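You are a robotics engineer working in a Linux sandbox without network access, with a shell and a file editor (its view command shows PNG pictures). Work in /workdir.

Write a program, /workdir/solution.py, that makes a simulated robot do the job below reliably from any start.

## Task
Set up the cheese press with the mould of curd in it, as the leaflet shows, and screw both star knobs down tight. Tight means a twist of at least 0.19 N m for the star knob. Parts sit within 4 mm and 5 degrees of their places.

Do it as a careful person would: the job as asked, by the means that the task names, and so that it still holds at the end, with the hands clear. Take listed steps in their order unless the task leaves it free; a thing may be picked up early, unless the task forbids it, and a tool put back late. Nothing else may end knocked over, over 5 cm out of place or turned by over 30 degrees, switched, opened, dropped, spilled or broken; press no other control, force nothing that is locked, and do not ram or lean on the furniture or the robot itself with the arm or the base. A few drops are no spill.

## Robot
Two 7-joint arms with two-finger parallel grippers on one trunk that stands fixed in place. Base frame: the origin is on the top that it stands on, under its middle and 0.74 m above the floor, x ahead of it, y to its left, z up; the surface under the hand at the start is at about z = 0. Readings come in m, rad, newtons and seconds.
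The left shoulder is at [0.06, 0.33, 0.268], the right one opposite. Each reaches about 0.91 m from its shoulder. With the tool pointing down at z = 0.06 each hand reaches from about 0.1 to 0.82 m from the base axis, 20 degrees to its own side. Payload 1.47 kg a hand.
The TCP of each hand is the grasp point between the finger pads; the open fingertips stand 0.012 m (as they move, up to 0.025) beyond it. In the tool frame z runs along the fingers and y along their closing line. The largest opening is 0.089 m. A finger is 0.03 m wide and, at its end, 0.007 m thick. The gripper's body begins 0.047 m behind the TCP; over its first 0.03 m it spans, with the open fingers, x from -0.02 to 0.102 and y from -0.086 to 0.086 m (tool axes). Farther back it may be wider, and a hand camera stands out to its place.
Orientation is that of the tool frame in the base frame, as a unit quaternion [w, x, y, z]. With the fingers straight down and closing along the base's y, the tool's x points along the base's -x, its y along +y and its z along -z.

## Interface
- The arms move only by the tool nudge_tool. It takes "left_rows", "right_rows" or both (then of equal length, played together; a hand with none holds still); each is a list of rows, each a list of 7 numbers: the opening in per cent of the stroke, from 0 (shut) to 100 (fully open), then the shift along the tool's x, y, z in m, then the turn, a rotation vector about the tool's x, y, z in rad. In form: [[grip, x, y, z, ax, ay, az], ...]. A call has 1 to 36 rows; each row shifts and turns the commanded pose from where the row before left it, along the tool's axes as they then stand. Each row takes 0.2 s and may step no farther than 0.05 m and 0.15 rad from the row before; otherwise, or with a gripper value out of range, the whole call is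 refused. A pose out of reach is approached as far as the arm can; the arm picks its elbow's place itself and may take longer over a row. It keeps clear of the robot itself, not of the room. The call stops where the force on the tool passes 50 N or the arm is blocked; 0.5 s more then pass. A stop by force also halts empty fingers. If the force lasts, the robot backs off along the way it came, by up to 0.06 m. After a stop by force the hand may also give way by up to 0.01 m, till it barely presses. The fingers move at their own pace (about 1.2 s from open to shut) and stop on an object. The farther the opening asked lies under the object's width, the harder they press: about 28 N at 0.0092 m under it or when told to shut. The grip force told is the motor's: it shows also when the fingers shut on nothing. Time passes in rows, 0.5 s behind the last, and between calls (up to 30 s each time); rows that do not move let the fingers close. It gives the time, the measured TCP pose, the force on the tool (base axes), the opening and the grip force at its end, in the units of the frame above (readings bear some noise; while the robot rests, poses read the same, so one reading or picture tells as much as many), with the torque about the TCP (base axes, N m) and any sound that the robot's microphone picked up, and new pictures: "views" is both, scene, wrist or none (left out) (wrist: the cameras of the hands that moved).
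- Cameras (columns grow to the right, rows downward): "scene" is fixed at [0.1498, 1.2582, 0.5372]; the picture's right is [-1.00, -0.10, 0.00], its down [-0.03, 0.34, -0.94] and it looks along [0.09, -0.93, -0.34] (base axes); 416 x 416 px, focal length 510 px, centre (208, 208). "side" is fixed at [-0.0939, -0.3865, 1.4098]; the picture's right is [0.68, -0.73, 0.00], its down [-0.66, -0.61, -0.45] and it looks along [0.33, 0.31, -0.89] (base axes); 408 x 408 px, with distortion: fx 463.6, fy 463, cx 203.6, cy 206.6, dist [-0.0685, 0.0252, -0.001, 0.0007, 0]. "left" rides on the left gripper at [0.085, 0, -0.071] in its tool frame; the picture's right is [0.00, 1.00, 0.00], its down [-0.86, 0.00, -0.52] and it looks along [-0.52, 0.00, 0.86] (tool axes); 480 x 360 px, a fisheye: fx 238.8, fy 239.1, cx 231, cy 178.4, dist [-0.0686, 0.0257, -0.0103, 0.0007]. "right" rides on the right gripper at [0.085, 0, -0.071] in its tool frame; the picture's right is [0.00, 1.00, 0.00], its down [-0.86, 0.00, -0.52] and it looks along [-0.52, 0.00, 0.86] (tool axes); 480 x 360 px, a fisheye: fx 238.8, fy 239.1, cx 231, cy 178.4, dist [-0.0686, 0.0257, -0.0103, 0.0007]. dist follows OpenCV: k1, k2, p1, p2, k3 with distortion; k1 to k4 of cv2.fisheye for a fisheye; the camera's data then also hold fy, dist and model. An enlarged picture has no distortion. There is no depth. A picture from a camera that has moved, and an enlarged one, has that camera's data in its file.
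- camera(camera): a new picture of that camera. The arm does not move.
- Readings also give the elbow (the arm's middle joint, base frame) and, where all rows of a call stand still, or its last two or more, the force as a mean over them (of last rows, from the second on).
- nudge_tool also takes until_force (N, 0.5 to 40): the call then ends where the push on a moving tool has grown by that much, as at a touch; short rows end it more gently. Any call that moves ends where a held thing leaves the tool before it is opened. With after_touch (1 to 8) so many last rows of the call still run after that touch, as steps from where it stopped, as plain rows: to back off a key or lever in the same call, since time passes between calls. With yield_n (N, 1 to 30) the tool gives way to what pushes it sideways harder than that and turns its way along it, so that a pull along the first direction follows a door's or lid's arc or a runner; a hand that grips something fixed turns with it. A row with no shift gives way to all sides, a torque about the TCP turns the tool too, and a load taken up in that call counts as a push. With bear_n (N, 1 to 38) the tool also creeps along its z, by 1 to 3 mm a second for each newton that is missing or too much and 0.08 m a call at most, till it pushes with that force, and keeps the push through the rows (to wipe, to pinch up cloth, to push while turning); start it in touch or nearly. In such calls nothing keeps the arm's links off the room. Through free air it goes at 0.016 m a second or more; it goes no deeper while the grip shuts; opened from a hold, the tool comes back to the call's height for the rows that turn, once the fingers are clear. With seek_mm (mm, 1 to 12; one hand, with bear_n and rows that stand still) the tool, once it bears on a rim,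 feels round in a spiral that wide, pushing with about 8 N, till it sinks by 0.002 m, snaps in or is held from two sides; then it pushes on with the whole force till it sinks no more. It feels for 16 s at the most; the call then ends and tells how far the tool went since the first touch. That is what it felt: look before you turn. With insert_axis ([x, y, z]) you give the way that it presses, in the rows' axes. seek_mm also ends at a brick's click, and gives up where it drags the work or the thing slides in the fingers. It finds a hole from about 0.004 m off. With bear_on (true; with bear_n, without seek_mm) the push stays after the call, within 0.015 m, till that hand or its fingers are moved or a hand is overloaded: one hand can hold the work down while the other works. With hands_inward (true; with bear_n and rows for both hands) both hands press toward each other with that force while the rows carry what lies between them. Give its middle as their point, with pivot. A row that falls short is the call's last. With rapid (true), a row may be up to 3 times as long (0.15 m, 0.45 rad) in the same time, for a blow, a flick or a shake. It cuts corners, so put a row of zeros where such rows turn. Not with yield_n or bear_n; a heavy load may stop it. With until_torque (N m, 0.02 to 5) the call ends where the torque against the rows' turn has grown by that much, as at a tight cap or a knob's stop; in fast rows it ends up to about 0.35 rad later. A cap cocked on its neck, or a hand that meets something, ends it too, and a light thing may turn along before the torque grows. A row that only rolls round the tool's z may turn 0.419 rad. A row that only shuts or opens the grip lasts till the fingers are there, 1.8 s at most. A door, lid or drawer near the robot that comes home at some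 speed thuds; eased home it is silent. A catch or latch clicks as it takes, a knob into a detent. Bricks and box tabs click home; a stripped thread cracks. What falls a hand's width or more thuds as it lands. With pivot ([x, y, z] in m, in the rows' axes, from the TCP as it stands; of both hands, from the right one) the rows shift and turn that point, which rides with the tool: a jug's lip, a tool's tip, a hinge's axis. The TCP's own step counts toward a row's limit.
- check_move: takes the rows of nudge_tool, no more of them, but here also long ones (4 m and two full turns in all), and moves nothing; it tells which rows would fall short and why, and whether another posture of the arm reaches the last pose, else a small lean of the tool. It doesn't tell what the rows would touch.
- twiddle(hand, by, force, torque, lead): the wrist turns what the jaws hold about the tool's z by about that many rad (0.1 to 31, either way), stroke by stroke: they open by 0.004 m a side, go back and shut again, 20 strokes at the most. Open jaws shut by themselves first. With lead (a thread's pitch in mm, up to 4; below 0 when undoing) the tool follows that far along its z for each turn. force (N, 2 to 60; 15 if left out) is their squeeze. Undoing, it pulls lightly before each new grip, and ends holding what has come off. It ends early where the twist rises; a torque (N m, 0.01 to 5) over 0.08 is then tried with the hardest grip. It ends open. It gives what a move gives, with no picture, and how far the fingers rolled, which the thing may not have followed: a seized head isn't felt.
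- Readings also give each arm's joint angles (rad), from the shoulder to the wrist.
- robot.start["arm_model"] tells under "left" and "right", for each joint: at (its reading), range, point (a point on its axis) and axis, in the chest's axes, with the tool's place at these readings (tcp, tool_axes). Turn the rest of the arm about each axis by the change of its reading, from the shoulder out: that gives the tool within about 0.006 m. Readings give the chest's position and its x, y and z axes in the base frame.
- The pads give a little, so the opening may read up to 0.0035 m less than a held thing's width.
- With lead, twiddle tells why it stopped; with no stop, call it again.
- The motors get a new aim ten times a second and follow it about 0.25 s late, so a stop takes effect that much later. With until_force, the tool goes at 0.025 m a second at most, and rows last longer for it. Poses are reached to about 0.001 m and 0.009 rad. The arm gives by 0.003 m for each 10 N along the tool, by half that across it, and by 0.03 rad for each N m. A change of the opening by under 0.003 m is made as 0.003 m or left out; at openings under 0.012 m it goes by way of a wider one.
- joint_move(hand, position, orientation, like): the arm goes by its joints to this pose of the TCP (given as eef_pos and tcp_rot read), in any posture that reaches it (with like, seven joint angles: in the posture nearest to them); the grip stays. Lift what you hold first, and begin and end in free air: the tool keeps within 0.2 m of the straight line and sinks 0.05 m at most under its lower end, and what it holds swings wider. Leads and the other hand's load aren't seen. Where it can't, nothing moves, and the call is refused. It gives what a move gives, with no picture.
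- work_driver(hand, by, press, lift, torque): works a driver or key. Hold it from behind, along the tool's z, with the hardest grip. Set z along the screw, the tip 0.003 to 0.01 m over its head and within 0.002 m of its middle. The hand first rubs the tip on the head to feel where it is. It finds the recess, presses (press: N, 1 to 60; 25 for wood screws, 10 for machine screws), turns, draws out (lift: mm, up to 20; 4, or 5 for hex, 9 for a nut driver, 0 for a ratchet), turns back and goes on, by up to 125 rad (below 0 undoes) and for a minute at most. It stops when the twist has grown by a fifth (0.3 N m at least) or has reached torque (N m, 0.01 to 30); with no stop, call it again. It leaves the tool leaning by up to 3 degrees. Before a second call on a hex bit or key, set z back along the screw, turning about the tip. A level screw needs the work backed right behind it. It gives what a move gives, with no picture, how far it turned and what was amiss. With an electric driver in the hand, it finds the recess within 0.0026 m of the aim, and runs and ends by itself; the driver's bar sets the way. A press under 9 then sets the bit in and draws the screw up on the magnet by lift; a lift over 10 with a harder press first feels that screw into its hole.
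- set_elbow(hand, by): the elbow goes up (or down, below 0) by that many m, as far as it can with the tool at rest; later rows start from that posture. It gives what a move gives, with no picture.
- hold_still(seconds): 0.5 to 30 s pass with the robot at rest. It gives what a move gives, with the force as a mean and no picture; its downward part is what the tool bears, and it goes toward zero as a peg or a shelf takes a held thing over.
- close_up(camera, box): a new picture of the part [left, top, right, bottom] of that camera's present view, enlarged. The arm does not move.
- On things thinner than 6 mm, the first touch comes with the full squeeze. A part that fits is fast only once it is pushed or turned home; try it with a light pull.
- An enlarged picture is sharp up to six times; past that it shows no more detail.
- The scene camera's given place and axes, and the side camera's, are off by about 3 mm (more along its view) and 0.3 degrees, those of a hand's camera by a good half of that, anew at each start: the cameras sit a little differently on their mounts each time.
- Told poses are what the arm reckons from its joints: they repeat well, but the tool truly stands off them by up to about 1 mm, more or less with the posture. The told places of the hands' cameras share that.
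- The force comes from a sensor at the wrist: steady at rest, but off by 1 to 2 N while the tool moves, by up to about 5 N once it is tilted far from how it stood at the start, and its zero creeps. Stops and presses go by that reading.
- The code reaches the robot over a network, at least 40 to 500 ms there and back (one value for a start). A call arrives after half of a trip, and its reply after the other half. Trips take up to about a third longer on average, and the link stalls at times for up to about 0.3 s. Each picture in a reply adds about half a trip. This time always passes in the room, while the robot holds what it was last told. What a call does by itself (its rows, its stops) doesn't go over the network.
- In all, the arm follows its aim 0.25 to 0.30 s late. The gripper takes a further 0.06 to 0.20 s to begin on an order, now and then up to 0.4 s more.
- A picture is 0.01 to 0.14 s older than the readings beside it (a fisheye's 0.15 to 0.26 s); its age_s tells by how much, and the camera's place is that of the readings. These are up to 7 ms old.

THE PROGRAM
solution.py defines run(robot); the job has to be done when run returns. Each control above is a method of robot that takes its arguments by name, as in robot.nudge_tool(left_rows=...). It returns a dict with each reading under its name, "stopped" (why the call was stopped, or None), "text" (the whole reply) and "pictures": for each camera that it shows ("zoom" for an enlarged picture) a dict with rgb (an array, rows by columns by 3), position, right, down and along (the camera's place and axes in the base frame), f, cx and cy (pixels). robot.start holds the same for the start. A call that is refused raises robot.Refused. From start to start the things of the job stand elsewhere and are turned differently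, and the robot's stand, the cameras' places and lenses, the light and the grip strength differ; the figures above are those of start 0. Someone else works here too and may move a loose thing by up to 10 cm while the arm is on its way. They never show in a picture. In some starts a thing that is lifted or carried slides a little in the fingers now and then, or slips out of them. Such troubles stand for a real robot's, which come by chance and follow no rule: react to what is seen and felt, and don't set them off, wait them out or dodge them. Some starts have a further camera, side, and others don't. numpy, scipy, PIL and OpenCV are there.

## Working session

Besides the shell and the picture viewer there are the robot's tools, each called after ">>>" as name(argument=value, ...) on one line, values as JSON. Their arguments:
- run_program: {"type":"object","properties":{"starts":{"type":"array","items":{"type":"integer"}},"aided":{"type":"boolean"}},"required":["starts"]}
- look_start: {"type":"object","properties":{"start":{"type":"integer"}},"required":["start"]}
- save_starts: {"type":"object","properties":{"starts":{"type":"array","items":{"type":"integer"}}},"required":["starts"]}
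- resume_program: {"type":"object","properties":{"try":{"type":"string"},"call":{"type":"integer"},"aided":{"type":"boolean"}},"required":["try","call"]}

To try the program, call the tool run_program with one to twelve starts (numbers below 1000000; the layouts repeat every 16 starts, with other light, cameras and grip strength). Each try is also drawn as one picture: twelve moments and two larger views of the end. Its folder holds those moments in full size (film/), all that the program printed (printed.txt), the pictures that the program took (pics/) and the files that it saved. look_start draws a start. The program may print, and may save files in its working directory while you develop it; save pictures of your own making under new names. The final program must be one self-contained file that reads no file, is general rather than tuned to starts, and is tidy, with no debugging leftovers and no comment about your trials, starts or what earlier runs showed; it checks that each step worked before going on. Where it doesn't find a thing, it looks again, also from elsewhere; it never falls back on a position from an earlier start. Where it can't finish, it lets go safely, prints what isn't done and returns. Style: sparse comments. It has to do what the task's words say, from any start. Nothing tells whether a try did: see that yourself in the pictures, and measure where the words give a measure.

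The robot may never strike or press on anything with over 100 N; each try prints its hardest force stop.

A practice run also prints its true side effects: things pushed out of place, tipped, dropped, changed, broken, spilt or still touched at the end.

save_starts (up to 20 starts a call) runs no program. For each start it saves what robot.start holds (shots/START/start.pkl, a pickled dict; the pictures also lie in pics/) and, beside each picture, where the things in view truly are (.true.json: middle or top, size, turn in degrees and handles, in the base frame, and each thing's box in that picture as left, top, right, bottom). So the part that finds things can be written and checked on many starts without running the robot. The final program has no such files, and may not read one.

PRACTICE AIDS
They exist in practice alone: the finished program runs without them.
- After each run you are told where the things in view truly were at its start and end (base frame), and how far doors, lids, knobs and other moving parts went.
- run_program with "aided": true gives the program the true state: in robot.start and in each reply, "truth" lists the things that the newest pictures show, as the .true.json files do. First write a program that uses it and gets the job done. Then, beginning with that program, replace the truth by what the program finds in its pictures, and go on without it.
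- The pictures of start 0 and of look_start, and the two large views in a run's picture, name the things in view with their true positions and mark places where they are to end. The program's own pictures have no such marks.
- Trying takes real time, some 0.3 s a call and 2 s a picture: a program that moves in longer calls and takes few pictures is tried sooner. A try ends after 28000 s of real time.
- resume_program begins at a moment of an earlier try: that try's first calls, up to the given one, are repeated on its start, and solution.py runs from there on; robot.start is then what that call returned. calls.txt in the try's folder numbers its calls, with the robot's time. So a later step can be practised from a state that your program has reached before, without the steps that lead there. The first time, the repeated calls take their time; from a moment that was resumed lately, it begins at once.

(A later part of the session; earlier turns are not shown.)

```bash
cd /workdir && sed -n 275,428p dev/c_task.py
```

```text
            hand.rise()
        for hand in chain([self.look_at(known[:3, 3], self.hands)], self.tour(STATIONS, self.hands[0])):
            for _, _, guess in candidates(hand.picture(), BASE)[:1] if hand else ():
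                guess, _ = match(hand.overview, BASE, guess, (0.02, 0.02, 0, 0, 0, 0.1))
                found, share, _ = hand.sight(BASE, guess, 0.012, 0.05)
                if share > 0.5:
                    swing = wrap(part_yaw(found) - part_yaw(known), np.pi)
                    if apart(found, known) + POST_X * abs(swing) > 0.004:
                        shift = standing(found[:2, 3], 0, part_yaw(known) + swing) @ np.linalg.inv(known)
                        for part in self.room.parts:
                            part.pose = shift @ part.pose if part.placed else part.pose
                        for each in self.hands:
                            each.base = None
                    return

    def calibrate(self, hand):
        """Find how the camera sits on the hand and where the press stands, from several views of a post's end."""
        capped = [self.posts[seat.post] for seat in self.seats if seat.kind is KNOB and seat.part]
        post = min(self.posts, key=lambda p: hand.radius(p.pose) + (p in capped))
        self.use(hand).opening = 0.03
        rays, eyes, guess = [], [], post.pose
        for roll, back, height in CALIBRATION_VIEWS:
            goal = hanging(carry(post.pose, UP * (POST_TOP + height)), hand.azimuth(post.pose) + roll) @ pose((-back, 0, 0))
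            poses = hand.route(goal) if hand.spare(goal) > 0 else None
            if poses:
                hand.follow(poses + [goal])
                found, share, view = hand.sight(POST, guess, 0.01)
                if share > 0.45:
                    guess = found
                    rays.append(view.local(carry(found, UP * POST_TOP)))
                    eyes.append(view.told)
        if len(rays) < 4:
            raise Misfit("the post is not seen from enough sides")

        def misses(x):
            mount, top = pose(x[:3], turn(x[3:6])), (*x[6:], POST_TOP)
            seen = np.array([carry(np.linalg.inv(eye @ mount), top) for eye in eyes])
            off = seen[:, :2] - np.array(rays)[:, :2] * (seen[:, 2] / np.array(rays)[:, 2])[:, None]
            return np.r_[off.ravel() / 0.00015, x[:3] / 0.003, x[3:6] / 0.006]

        x = least_squares(misses, np.r_[np.zeros(6), guess[:2, 3]], loss="soft_l1", x_scale=0.001).x
        hand.mount, shift = pose(x[:3], turn(x[3:6])), pose((*x[6:] - post.pose[:2, 3], 0))
        for part in (self.base, *self.posts):
            part.pose = shift @ part.pose
        hand.base = self.base.pose

    # -- taking

    def grasps(self, hand, part):
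        """Ways for a hand to take a part, as (cost, grip), the best first."""
        ways = []
        for work, way in grips(part):
            grasp = part.pose @ way
            strain = hand.strain(grasp, hover(grasp)) if grasp[2, 2] < -0.3 else np.inf
            if strain < 100:
                balls = hand.balls([backed(grasp, d) for d in (0, 0.02, 0.04, 0.07, 0.12)], wide(part.kind) + 0.004)
                crowding = self.room.crowding(balls, [part])
                if crowding < 50:
                    ways.append((work + crowding + strain + 0.1 * abs(hand.roll(grasp)), way))
        return sorted(ways, key=lambda way: way[0])

    def reach_for(self, hand, part, ways):
        """Bring a hand over a part in the first of these ways that it can; returns that way, or None."""
        self.use(hand).opening = wide(part.kind)
        hand.lift_elbow()
        for _, way in ways[:8]:
            grasp = part.pose @ way
            poses = hand.route(hover(grasp))
            if poses and hand.reaches(poses + [grasp, backed(grasp, LIFT), raised(backed(grasp, LIFT), 0.04)]):
                hand.follow(poses)
                return way
        return None

    def take(self, hand, part, way):
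        kind = part.kind
        self.last_seen = part.pose[:3, 3]
        self.room.parts.remove(part)
        if part.upright:
            found, share, view = hand.sight(kind, part.pose, 0.012, np.pi / 6 if kind is KNOB else 0.06)
            if share < (0.8 if kind is BAR else 0.45):
                raise Trouble(f"the {kind.name} has moved")
            part.pose = found
            if kind is DISH:
                part.pose = found @ standing((0, 0), 0, wrap(lug_bearing(view, found) - part_yaw(found), np.pi / 3))
        grasp = part.pose @ way
        hand.settle(backed(grasp, 0.008 + (kind.height - kind.tips if part.upright else min(kind.extent, 0.03))))
        if hand.feel(grasp, 0.004):
            raise Trouble(f"the fingers meet something at the {kind.name}")

        hand.fingers(0 if kind.width < 0.012 else kind.width - 0.012)
        hand.load, hand.held = kind, np.linalg.inv(hand.tcp) @ part.pose
        hand.held[1, 3] = np.linalg.inv(way)[1, 3]
        hand.check_load()
        hand.go(backed(hand.aim, LIFT), 0.003)
        hand.check_load()

    def pushes(self, part):
        """Ways to push a part over the table with the fingers' sides, as (cost, hand, first pose, shift)."""
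        middle, rims = carry(part.pose, part.kind.middle), carry(part.pose, part.kind.rims[:, :3])
        for angle in part_yaw(part.pose) + np.arange(0, 2 * np.pi - 0.01, np.pi / (2 if part.kind is BAR else 6)):
            along = np.r_[heading(angle), 0]
            behind = middle - along * (((middle - rims) @ along).max() + PAD + 0.008)
            for hand, yaw, length in product(self.hands, (angle, angle + np.pi), (0.06, 0.11)):
                start = hanging((*behind[:2], rims[:, 2].min() + 0.003 + fingertip(NARROW)), yaw)
                poses = [hover(start), start, *line(start, pose(length * along) @ start, 0.01, 1)]
                swept = np.insert(rims + np.linspace(0.01, length, 6)[:, None, None] * along, 3, -0.002, axis=2)
                cost = self.room.crowding(hand.balls(poses, NARROW)) + self.room.crowding(swept) + hand.strain(*poses)
                if cost < 50 and off_the_feet(swept[..., :2], 0).all():
                    yield cost + 50 * length, hand, start, pose(length * along)

    def shove(self, part):
        """Push a part that the fingers cannot get round to where they can."""
        self.room.parts.remove(part)
        self.last_seen = part.pose[:3, 3]
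        for _, hand, start, shift in sorted(self.pushes(part), key=lambda push: push[0]):
            if any(self.grasps(taker, Part(part.kind, shift @ part.pose)) for taker in self.hands):
                self.use(hand).opening = NARROW
                hand.travel(hover(start))
                if hand.feel(start, 0.004):
                    raise Trouble(f"the fingers meet something beside the {part.kind.name}")
                hand.feel(shift @ start, 0.004, 8.0)
                hand.go(hover(hand.aim), 0.008)
                self.last_seen = (shift @ part.pose)[:3, 3]
                return
        raise Trouble(f"the {part.kind.name} is out of reach")

    def set_down(self, hand, taker):
        """Stand the held part, as upright as can be, on a free spot from which taker can lift it straight."""
        kind, start = hand.load, hand.aim @ hand.held

        def standing_at(xy, yaw):
            goal = hanging((0, 0, 0), yaw, upright_lean(np.arctan2(hand.held[0, 2], -hand.held[2, 2])))
            return pose((*xy - carry(goal @ hand.held, kind.middle)[:2], hand.hang(goal))) @ goal

        spots = []
        for xy in grid((0.15, -0.6), (0.6, 0.6), 0.03)[..., :2].reshape(-1, 2):
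            spot = standing(xy)
            if (min(h.radius(spot) for h in self.hands) > 0.26 and taker.radius(spot) < 0.52
                    and self.room.vacant(xy, kind.extent + 0.035)):
                for roll in (hand.roll(hand.aim), 0, -1.2, 1.2):
                    goal = standing_at(xy, hand.azimuth(spot) + roll)
                    if min(hand.spare(goal), hand.spare(hover(goal))) > 0.04:
                        detour = 3 * apart(spot, start) + 0.3 * abs(roll - hand.roll(hand.aim)) + 4 * abs(roll) * (tilt(goal) > 0.7)
                        crowding = self.room.crowding(hand.balls([goal, hover(goal)]))
                        spots.append((crowding + hand.strain(goal) + detour, xy, tool_yaw(goal)))
        for _, xy, yaw in sorted(spots, key=lambda s: s[0])[:40]:
            goal = standing_at(xy, yaw)
            ways = self.grasps(taker, Part(kind, standing(xy, 0, part_yaw(goal @ hand.held))))
            poses = hand.route(raised(goal, 0.04)) if ways and straight(ways[0][1]) else None
            if poses and hand.reaches(poses + [goal, hover(goal)]):
                break
        else:
            if self.room.vacant(start[:2, 3], kind.extent):
                hand.put_down()
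```

```bash
cd /workdir && cat dev/b_robot.py
```

```text
# ---------------------------------------------------------------- the room

@dataclass(eq=False)
class Part:
    kind: Kind
    pose: np.ndarray
    placed: bool = False

    @property
    def upright(self):
        return self.pose[2, 2] > 0.9999

    @property
    def heights(self):
        return carry(self.pose, self.kind.rims[:, :3])[:, 2]

    def distance(self, points):
        """Level distance of points from a bound on the part's footprint."""
        flat = standing(carry(self.pose, self.kind.middle), 0, part_yaw(self.pose))
        return self.kind.distance(flat, points) - self.kind.height / 2 * np.sin(tilt(self.pose))


def distance_to(mask, cell):
    """Signed distance to the cells of a mask."""
    inside, outside = (cv2.distanceTransform(m.astype(np.uint8), cv2.DIST_L2, 5) for m in (mask, ~mask))
    return np.clip((outside - inside) * cell, -1, 1)


def off_the_feet(xy, margin):
    return np.all([np.linalg.norm(xy - foot, axis=-1) > size + margin for foot, size in FEET], 0)


class Room:
    """What stands in a hand's way. A wall is assumed wherever the table ends."""

    LOW, CELL, LEAFLET_TOP = (-0.6, -1.1), 0.005, 0.27

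    def __init__(self):
        self.points = grid(self.LOW, (1.2, 1.1), self.CELL)
        self.bare = np.zeros(self.points.shape[:2], bool)
        self.parts = []
        self.to_wall = self.to_leaflet = None

    def near(self, xy, radius):
        return np.linalg.norm(self.points[..., :2] - xy, axis=2) < radius

    def note(self, view):
        table = view.shows(self.points) & (view.painted(self.points, "table") > 0.5)
        self.bare |= cv2.morphologyEx(table.astype(np.uint8), cv2.MORPH_OPEN, np.ones((3, 3))) > 0
        for part in self.parts:
            self.bare |= part.distance(self.points) < 0.03
        _, labels, sizes, _ = cv2.connectedComponentsWithStats(self.bare.astype(np.uint8))
        top = np.argwhere(labels == 1 + sizes[1:, cv2.CC_STAT_AREA].argmax())[:, ::-1]
        hull = cv2.fillConvexPoly(np.zeros(self.bare.shape, np.uint8), cv2.convexHull(top.astype(np.int32)), 1) > 0
        home = self.near(SHOULDERS["left"], 0.3) | self.near(SHOULDERS["right"], 0.3) | self.near((0, 0), 0.3)
        covered = cv2.morphologyEx((hull & ~self.bare & ~home).astype(np.uint8), cv2.MORPH_OPEN, np.ones((15, 15)))
        self.to_wall, self.to_leaflet = distance_to(~hull & ~home, self.CELL), distance_to(covered > 0, self.CELL)

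    def read(self, field, points):
        return remap(field, (points[..., :2] - self.LOW) / self.CELL)[..., 0]

    def walls(self, points):
        """Level distances of points from the wall and the leaflet, each with its height."""
        return [(self.read(self.to_wall, points), 9), (self.read(self.to_leaflet, points), self.LEAFLET_TOP)]

    def crowding(self, balls, ignore=()):
        """A cost for how near balls (x, y, z, radius) come to things; 50 or more if they meet one."""
        balls = balls.reshape(-1, 4)
        gaps = [corner_distance(level, balls[:, 2] - top) for level, top in self.walls(balls)]
        gaps += [part.kind.depth(carry(np.linalg.inv(part.pose), balls[:, :3])) for part in self.parts if part not in ignore]
        gaps = (np.array(gaps) - balls[:, 3]).min(1)
        meets = (np.delete(gaps, 1) < 0).sum() + (balls[:, 2] < balls[:, 3] - 0.001).any()
        return 5 * (np.clip(1 - gaps / 0.025, 0, 3) ** 2).sum() + 50 * meets

    def headroom(self, balls, margin):
        """How far the balls of each pose have to be raised to pass over everything; the first pose is clear of walls."""
        reach, heights = balls[..., 3] + margin, np.zeros(balls.shape[:-1])
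        (wall, ceiling), leaflet = self.walls(balls)
        walls = [(wall + np.clip((reach - wall)[0].max() + 0.002, 0, 0.04), ceiling), leaflet]
        for level, top in walls + [(part.distance(balls), part.heights.max()) for part in self.parts]:
            bulge = np.sqrt(np.maximum(reach ** 2 - np.maximum(level, 0) ** 2, 0))
            heights = np.maximum(heights, (level < reach) * (top + bulge))
        return (np.maximum(heights, reach) - balls[..., 2]).max(-1)

    def vacant(self, xy, radius):
        """Whether a disc of the table is clear of the robot's feet and of all known parts."""
        return off_the_feet(xy, radius) and all(part.distance(xy) > radius for part in self.parts)

    def tops(self, below):
        """Height map of the parts that stand lower than below."""
        tops = np.zeros(self.bare.shape)
        for part in self.parts:
            if part.kind is not POST and part.upright and part.pose[2, 3] < below:
                level, hollow = part.distance(self.points) + part.kind.radius, part.kind.hollow or (-9, 0)
                for radius, _, top in part.kind.stack:
                    top = part.pose[2, 3] + np.where(level < hollow[0], hollow[1], top)
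                    tops = np.maximum(tops, (level < radius - 0.001) * top)
        return tops.astype(np.float32)

    def dropped(self, kind, frames, below):
        """The poses let down till the part lies on the table or on something."""
        points, frames = carry(frames, kind.rims[::3, :3]), frames.copy()
        frames[:, 2, 3] += (self.read(self.tops(below), points) - points[..., 2]).max(1)
        return frames


# ---------------------------------------------------------------- the hands

def fingertip(opening):
    """How far the fingertips stand beyond the TCP."""
    return np.sqrt(0.055 ** 2 - (opening / 2 - 0.009) ** 2) - 0.03


def gripper_balls(opening):
    tip, y = fingertip(opening), opening / 2
    half = [(x, y + 0.004, tip - 0.005, 0.005) for x in (-0.01, 0, 0.01)]
    half += [(x, y + 0.007, tip - 0.022, 0.009) for x in (-0.007, 0.007)]
    half += [(0, y + 0.014, tip - 0.045, 0.016), (0, y + 0.027, -0.06, 0.018),
             (0, 0.02, -0.082, 0.035), (-0.03, 0.018, -0.105, 0.026)]
    middle = [(0.09, 0, -0.08, 0.02), (0.055, 0, -0.11, 0.018)] + [(0, 0, z, 0.045) for z in (-0.14, -0.19, -WRIST)]
    return np.vstack([half, np.array(half) * (1, -1, 1, 1), middle])


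def part_balls(kind):
    radius = kind.radius or kind.half[1]
    size = min(radius, 0.012)
    return np.array([(x + (radius - size) * np.cos(a), (radius - size) * np.sin(a), size, size)
                     for x in np.unique(np.linspace(-1, 1, 9) * (kind.half[0] - kind.half[1]))
                     for a in np.linspace(0, 2 * np.pi, 16 if radius > 0.03 else 6, endpoint=False)])


class Hand:
    """One arm. aim is the commanded pose, which the rows of a call start from."""

    def __init__(self, robot, name, room):
        self.robot, self.name, self.room = robot, name, room
        self.shoulder = SHOULDERS[name]
        self.readings = dict(robot.start)
        self.aim, self.opening = self.tcp, STROKE
        self.mount, self.base = np.eye(4), None   # once calibrated, with the press base as this arm finds it
        self.lens = robot.start["pictures"][name]
        self.camera = np.linalg.inv(self.tcp) @ camera_pose(self.lens)
        self.overview = self.view(self.lens)
        self.load = self.held = None   # the kind of part in the fingers, and its pose in the tool frame
        self.mishaps = []              # tool poses at which a step went wrong

    def call(self, control, **arguments):
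        self.readings.update(getattr(self.robot, control)(**arguments))
        return self.readings

    def read(self, key):
        return self.readings[f"{self.name}_{key}"]

    @property
    def tcp(self):
        return pose(self.read("eef_pos"), Rotation.from_quat(np.roll(self.read("tcp_rot"), -1)).as_matrix())

    @property
    def foot(self):
        """Height of the held part's foot."""
        return (self.tcp @ self.held)[2, 3]

    @property
    def side_push(self):
        """Level force on the held part, and the torque about its middle as a force at a post's distance."""
        force, arm = self.read("wrist_force"), (self.tcp - self.tcp @ self.held)[:3, 3]
        return np.r_[force[:2], (self.read("torque") + np.cross(arm, force))[2] / POST_X]

    def hang(self, frame):
        """How far the held part reaches under the TCP at this pose."""
        return frame[2, 3] - carry(frame @ self.held, self.load.rims[:, :3])[:, 2].min()

    def bringing(self, place):
        """The tool pose that puts the held part at place."""
        return place @ np.linalg.inv(self.held)

    def radius(self, frame):
        return np.linalg.norm(frame[:2, 3] - self.shoulder)

    def azimuth(self, frame):
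        return bearing(frame[:2, 3] - self.shoulder)

    def roll(self, frame):
        """Angle of the camera from the direction away from the shoulder."""
        return wrap(tool_yaw(frame) - self.azimuth(frame))

    def station(self, radius, azimuth, z, roll=0.0):
        return hanging((*self.shoulder + radius * heading(azimuth), z), azimuth + roll)

    def spare(self, frame):
        """How far a pose lies within the arm's reach; below 0 if out of it."""
        wrist = frame @ pose((0, 0, -WRIST))
        x, y, z = carry(np.linalg.inv(wrist), (*self.shoulder, 0.268))
        stretch = np.hypot(np.hypot(x, y) - 0.076, z)
        other = min(np.linalg.norm(f[:2, 3] - self.shoulder * (1, -1)) for f in (frame, wrist))
        fold = min(self.radius(wrist) - 0.185, stretch - 0.135)
        return min(0.635 - stretch, 1.5 * fold, other - 0.22, ROLL_LIMIT - abs(self.roll(frame)))

    def strain(self, frame, *others):
        """A cost for poses at the edge of the arm's reach, and for working where something went wrong before."""
        spare = min(map(self.spare, (frame, *others)))
        likeness = [np.exp(-(apart(frame, p) / 0.04) ** 2 - 5 * ((frame - p)[:3, :3] ** 2).sum()) for p in self.mishaps]
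        return 100 * (spare < 0) + 60 * max(0, 0.06 - spare) + 4 * sum(likeness)

    def balls(self, poses, opening=None):
        """Gripper, load and forearm at these poses, as balls; with an opening, those of the empty hand."""
        shape = gripper_balls(opening or self.opening)
        if self.load and not opening:
            load = part_balls(self.load)
            shape = np.r_[shape, np.c_[carry(self.held, load[:, :3]), load[:, 3]]]
        balls = []
        for frame in poses:
            wrist, back = carry(frame, (0, 0, -WRIST)), np.r_[-heading(self.azimuth(frame)), 0]
            forearm = [(*wrist + 0.076 * back, 0.05), (*wrist + 0.15 * back + 0.03 * UP, 0.045)]
            balls.append(np.r_[np.c_[carry(frame, shape[:, :3]), shape[:, 3]], forearm])
        return np.array(balls)

    # -- moving

    def rows(self, poses):
        steps = [np.linalg.inv(a) @ b for a, b in zip([self.aim, *poses], poses)]
        return {f"{self.name}_rows": [[100 * self.opening / STROKE, *s[:3, 3].tolist(), *rotvec(s[:3, :3]).tolist()]
                                      for s in steps]}

    def reaches(self, poses):
        picks = np.unique(np.r_[np.linspace(0, len(poses) - 1, 30).round(), np.arange(len(poses))[-4:]]).astype(int)
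        try:
            return "every row" in self.robot.check_move(**self.rows([poses[i] for i in picks]))["text"]
        except self.robot.Refused:
            return False

    def play(self, poses, **options):
        """Run through poses; returns why the hand stopped short, or None."""
        for first in range(0, len(poses), 36):
            part = poses[first:first + 36]
            stopped = self.call("nudge_tool", views="none", **self.rows(part), **options)["stopped"]
            tcp = self.tcp
            if stopped:
                path = [p for a, b in zip([self.aim, *part], part) for p in line(a, b, 0.0005, 0.01)]
                self.aim = min(path, key=lambda p: np.linalg.norm((p - tcp)[:3] * (0.1, 0.1, 0.1, 1)))
            else:
                self.aim = part[-1]
            if np.linalg.norm((tcp - self.aim)[:3] * (0.1, 0.1, 0.1, 1)) > 0.006:
                self.aim = tcp
                stopped = stopped or SHORT
            if stopped:
                return stopped
        return None

    def follow(self, poses, **options):
        low = any(carry(p, (0, 0, -WRIST))[2] < 0.2 for p in poses)
        count = 8 if low else 999
        for part in (poses[first:first + count] for first in range(0, len(poses), count)):
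            if low:
                self.lift_elbow()
            stopped = self.play(part, **options)
            if stopped == SHORT and np.linalg.norm((part[-1] - self.aim)[:3] * (0.1, 0.1, 0.1, 1)) < 0.025:
                stopped = self.play(line(self.aim, part[-1], 0.005, 0.05), **options)
            if stopped:
                raise Trouble(f"the {self.name} hand stopped: {stopped}")
            self.aim = pose(0.3 * (self.tcp - self.aim)[:3, 3]) @ self.aim

    def go(self, goal, step=0.02):
        self.follow(line(self.aim, goal, step, 0.1) + [goal])

    def arc(self, start, end):
        """Poses that swing round the shoulder, so that the wrist stays within its range."""
        ends = np.array([(self.radius(f), self.azimuth(f), f[2, 3], self.roll(f)) for f in (start, end)])
        leans = np.array([rotvec(self.station(*e)[:3, :3].T @ f[:3, :3]) for e, f in zip(ends, (start, end))])
        r, a, z, roll = ends[1] - ends[0]
        count = 1 + int(max(np.hypot(r, a * ends[:, 0].max()) / (0.024 if self.load else 0.034),
                            (abs(a + roll) + np.linalg.norm(leans[1] - leans[0])) / 0.14))
        return [self.station(*(1 - t, t) @ ends) @ pose(axes=turn((1 - t, t) @ leans))
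                for t in np.arange(1, count + 1) / count]

    def overpass(self, path, floor, margin):
        """The level path raised to floor and over all that is under it; None if a wall is in the way."""
        own = np.array([p[2, 3] for p in path])
        if self.load:
            floor = floor + np.array([self.hang(p) for p in path])
        clear = maximum_filter1d(own + self.room.headroom(self.balls(path), margin), 3)   # also between the poses
        need = np.maximum(clear, np.maximum(floor, min(own[0], own[-1])))
        need[[0, -1]] = np.maximum(need, own)[[0, -1]]
        rows = np.arange(len(path))
        z = (need - (0.06 if self.load else 0.02) * np.abs(rows - rows[:, None])).max(1)
        z = np.minimum(np.maximum.accumulate(z), np.maximum.accumulate(z[::-1])[::-1])
        over = [at_height(p, height) for p, height in zip(path, z)]
        if z.max() > 0.45 or min(map(self.spare, over[1:])) < min(0, self.spare(path[0]), self.spare(path[-1])) - 0.01:
            return None
        stops = [path[0], *over, path[-1]]
        return [p for a, b in zip(stops, stops[1:]) for p in line(a, b, 0.025 if self.load else 0.04, 0.145)]

    def route(self, goal):
        """A clear way to goal that keeps a load as low as it can; None if there is none."""
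        start = self.aim
        roll = np.copysign(np.pi / 2, self.roll(start) + self.roll(goal))
        paths = [(self.arc(start, goal), 0)]
        for between in ([self.station(TUCKED, self.azimuth(f), 0.3, roll) for f in (start, goal)],
                        [self.station(0.34, self.azimuth(f), 0.3, self.roll(f)) for f in (start, goal)]):
            stops = [start, *between, goal]
            paths.append(([p for a, b in zip(stops, stops[1:]) for p in self.arc(a, b)], 0.3))
        if self.load and apart(start, goal) > 0.1:
            for via in [pose((*0.14 * heading(tool_yaw(goal) + a), 0)) @ goal for a in np.arange(8) * np.pi / 4]:
                paths.append((self.arc(start, via) + line(via, goal, 0.02, 0.1), 0))
        if self.load:
            paths = [(path, floor) for path, floor in paths if all(
                self.load.distance(p @ self.held, foot) > size for p in path for foot, size in FEET)]
        for margin in (0.016, 0.004):
            for least in (0.045, 0.12, 0.24) if self.load else (0.16, 0.28):
                ways = [self.overpass([start, *path], max(floor, least), margin) for path, floor in paths]
                for way in sorted(filter(None, ways), key=lambda way: sum(p[2, 3] for p in way))[:2]:
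                    if self.reaches(way):
                        return way
        return None

    def travel(self, *goals, guarded=0.0):
        """Go to the first goal that can be reached; within guarded of it the hand goes slowly and stops at a touch."""
        self.lift_elbow()
        poses = next(filter(None, map(self.route, goals)), None)
        if poses is None:
            raise Trouble(f"the {self.name} hand finds no clear way")
        last = next((i for i, p in enumerate(poses) if apart(p, poses[-1]) < guarded), len(poses))
        self.follow(poses[:last])
        self.follow(poses[last:], until_force=8)

    def lift_elbow(self):
        aside = (self.read("elbow")[:2] - self.shoulder) @ heading(self.azimuth(self.aim) + np.pi / 2)
        if abs(aside) > 0.13:
            self.call("set_elbow", hand=self.name, by=0.2)

    def unwind(self, goal):
        """Go by the joints to a pose in free air, in the plain elbow-up posture; returns whether it got there."""
        side = SIDE[self.name]
        like = [-side * self.azimuth(goal), -0.5, 0, 1.9, 0, 1.4, side * self.roll(goal)]
        try:
            self.call("joint_move", hand=self.name, position=goal[:3, 3].tolist(), like=[float(q) for q in like],
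                      orientation=np.roll(Rotation.from_matrix(goal[:3, :3]).as_quat(), 1).tolist())
        except self.robot.Refused:
            return False
        self.aim = self.tcp
        return not self.readings["stopped"]

    def rise(self):
        self.play(line(self.aim, at_height(self.aim, max(0.38, self.aim[2, 3])), 0.04, 0.1))

    def straighten(self):
        """Bring the empty arm into its plain posture. The hand may swing wide, so this is done far from the walls."""
        def cost(goal):
            return apart(goal, self.aim) - 5 * min(0.3, self.room.read(self.room.to_wall, goal[None, :3, 3])[0])

        goals = [self.station(radius, azimuth, 0.42) for radius in (0.32, 0.4) for azimuth in np.linspace(-1.2, 1.2, 9)]
        self.opening = 0.03
        for goal in sorted((goal for goal in goals if self.spare(goal) > 0.04), key=cost)[:4]:
            poses = self.route(goal)
            if poses is None or self.play(poses):
                self.rise()
            if self.unwind(goal):
                return
        raise Trouble(f"the {self.name} arm cannot be straightened")

    @property
    def contorted(self):
        angles = self.read("joint angles")
        return max(abs(angles[2]), abs(angles[4])) > 1.2

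    def park(self):
        """Put the empty hand aside."""
        self.opening = 0.03
        goal = self.station(TUCKED, SIDE[self.name] * 1.3, 0.34, np.copysign(np.pi / 2, self.roll(self.aim)))
        for attempt in range(3):
            if apart(self.aim, goal) < 0.04:
                return
            if attempt or self.contorted:
                self.straighten()
            self.play(self.route(goal) or [])
        raise Trouble(f"the {self.name} hand cannot be put aside")

    def settle(self, goal):
        """Come to goal from a small turn away: the arm leaves very small steps out."""
        for sign in (1, -1, 1, -1, 1):
            away = goal @ pose((0, 0, -0.004), turn(sign * np.array((0.012, 0.012, 0.025))))
            self.follow(line(self.aim, away, 0.02, 0.1) + [goal, goal])
            shift, twist = (self.tcp - goal)[:3, 3], rotvec(self.tcp[:3, :3] @ goal[:3, :3].T)
            self.aim = pose(self.aim[:3, 3] + 0.3 * shift, turn(0.4 * twist) @ self.aim[:3, :3])
            if np.linalg.norm(shift[:2]) < 0.0006 and np.linalg.norm(twist) < 0.005:
                return

    def twist(self, by, step, **options):
        """Turn clockwise, as seen from above, about the load's axis or the tool's; returns why it stopped, or None."""
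        count = int(abs(by) / step) + 1
        axis = self.held @ hanging((0, 0, 0), 0) if self.load else np.eye(4)
        turns = [axis @ pose(axes=turn(UP * by * n / count)) @ np.linalg.inv(axis) for n in range(1, count + 1)]
        stopped = self.play([self.aim @ t for t in turns], **options)
        if "bear_n" in options:
            self.aim = at_height(self.aim, self.tcp[2, 3] - 0.0003 * options["bear_n"])
        return stopped

    def feel(self, goal, step, force=4.0):
        """Move toward goal until something is touched; returns whether it was."""
        for _ in range(3):
            stopped = self.play(line(self.aim, goal, step, 0.05), until_force=force)
            if stopped != SHORT:
                break
        if self.load:
            self.check_load()
        return bool(stopped)

    # -- gripping

    def fingers(self, opening):
        self.opening = float(np.clip(opening, 0, STROKE))
        self.play([self.aim] * 3)

    def holds(self, kind=None):
        width, wanted = self.read("grip_width"), (kind or self.load).width
        return max(0.0008, wanted - 0.005) < width < 1.1 * wanted + 0.005 and self.read("grasp_force") > 5

    def check_load(self):
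        if not self.holds():
            raise Trouble(f"the {self.load.name} is not properly in the fingers")

    def let_go(self):
        self.fingers(self.load.width + 0.008)
        self.load = None

    def put_down(self):
        """Leave the load on whatever is under it."""
        self.play(line(self.aim, raised(self.aim, -0.01 - self.foot), 0.002, 0.1), until_force=3)
        self.let_go()
        self.go(backed(self.aim, 0.06), 0.008)

    # -- looking

    def view(self, picture):
        """The camera is placed by the TCP's reading, so that sights and moves share one frame."""
        told = camera_pose(picture)
        told[:3, 3] += (self.tcp - told @ np.linalg.inv(self.camera))[:3, 3]
        return View(picture, told, self.mount)

    def picture(self):
        self.overview = self.view(self.call("camera", camera=self.name)["pictures"][self.name])
        return self.overview

    def close_up(self, kind, guess, margin, whole=False):
        wide = View(self.lens, self.tcp @ self.camera, self.mount)
        edges = carry(guess, (kind.rims if whole else kind.edges)[:, :3])
        corners = wide.pixels(edges[:, None] + margin * np.r_[np.eye(3), -np.eye(3)]).reshape(-1, 2)
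        size = np.array(wide.rgb.shape[1::-1])
        side = int(np.clip(np.ptp(corners, axis=0).max() + 10, 80, size[1]))
        corner = np.clip((corners.min(0) + corners.max(0) - side) / 2, 0, size - side).astype(int).tolist()
        reply = self.call("close_up", camera=self.name, box=[*corner, corner[0] + side, corner[1] + side])
        view = self.view(reply["pictures"]["zoom"])
        view.table_colour = self.overview.table_colour
        return view

    def sight(self, kind, guess, span, spin=0.1):
        """Measure an upright part near guess; returns its pose, the fit's share and the view."""
        view = self.close_up(kind, guess, span)
        spin = min(spin, kind.period / 2)
        return (*match(view, kind, guess, (span, span, 0, 0, 0, spin)), view)
```

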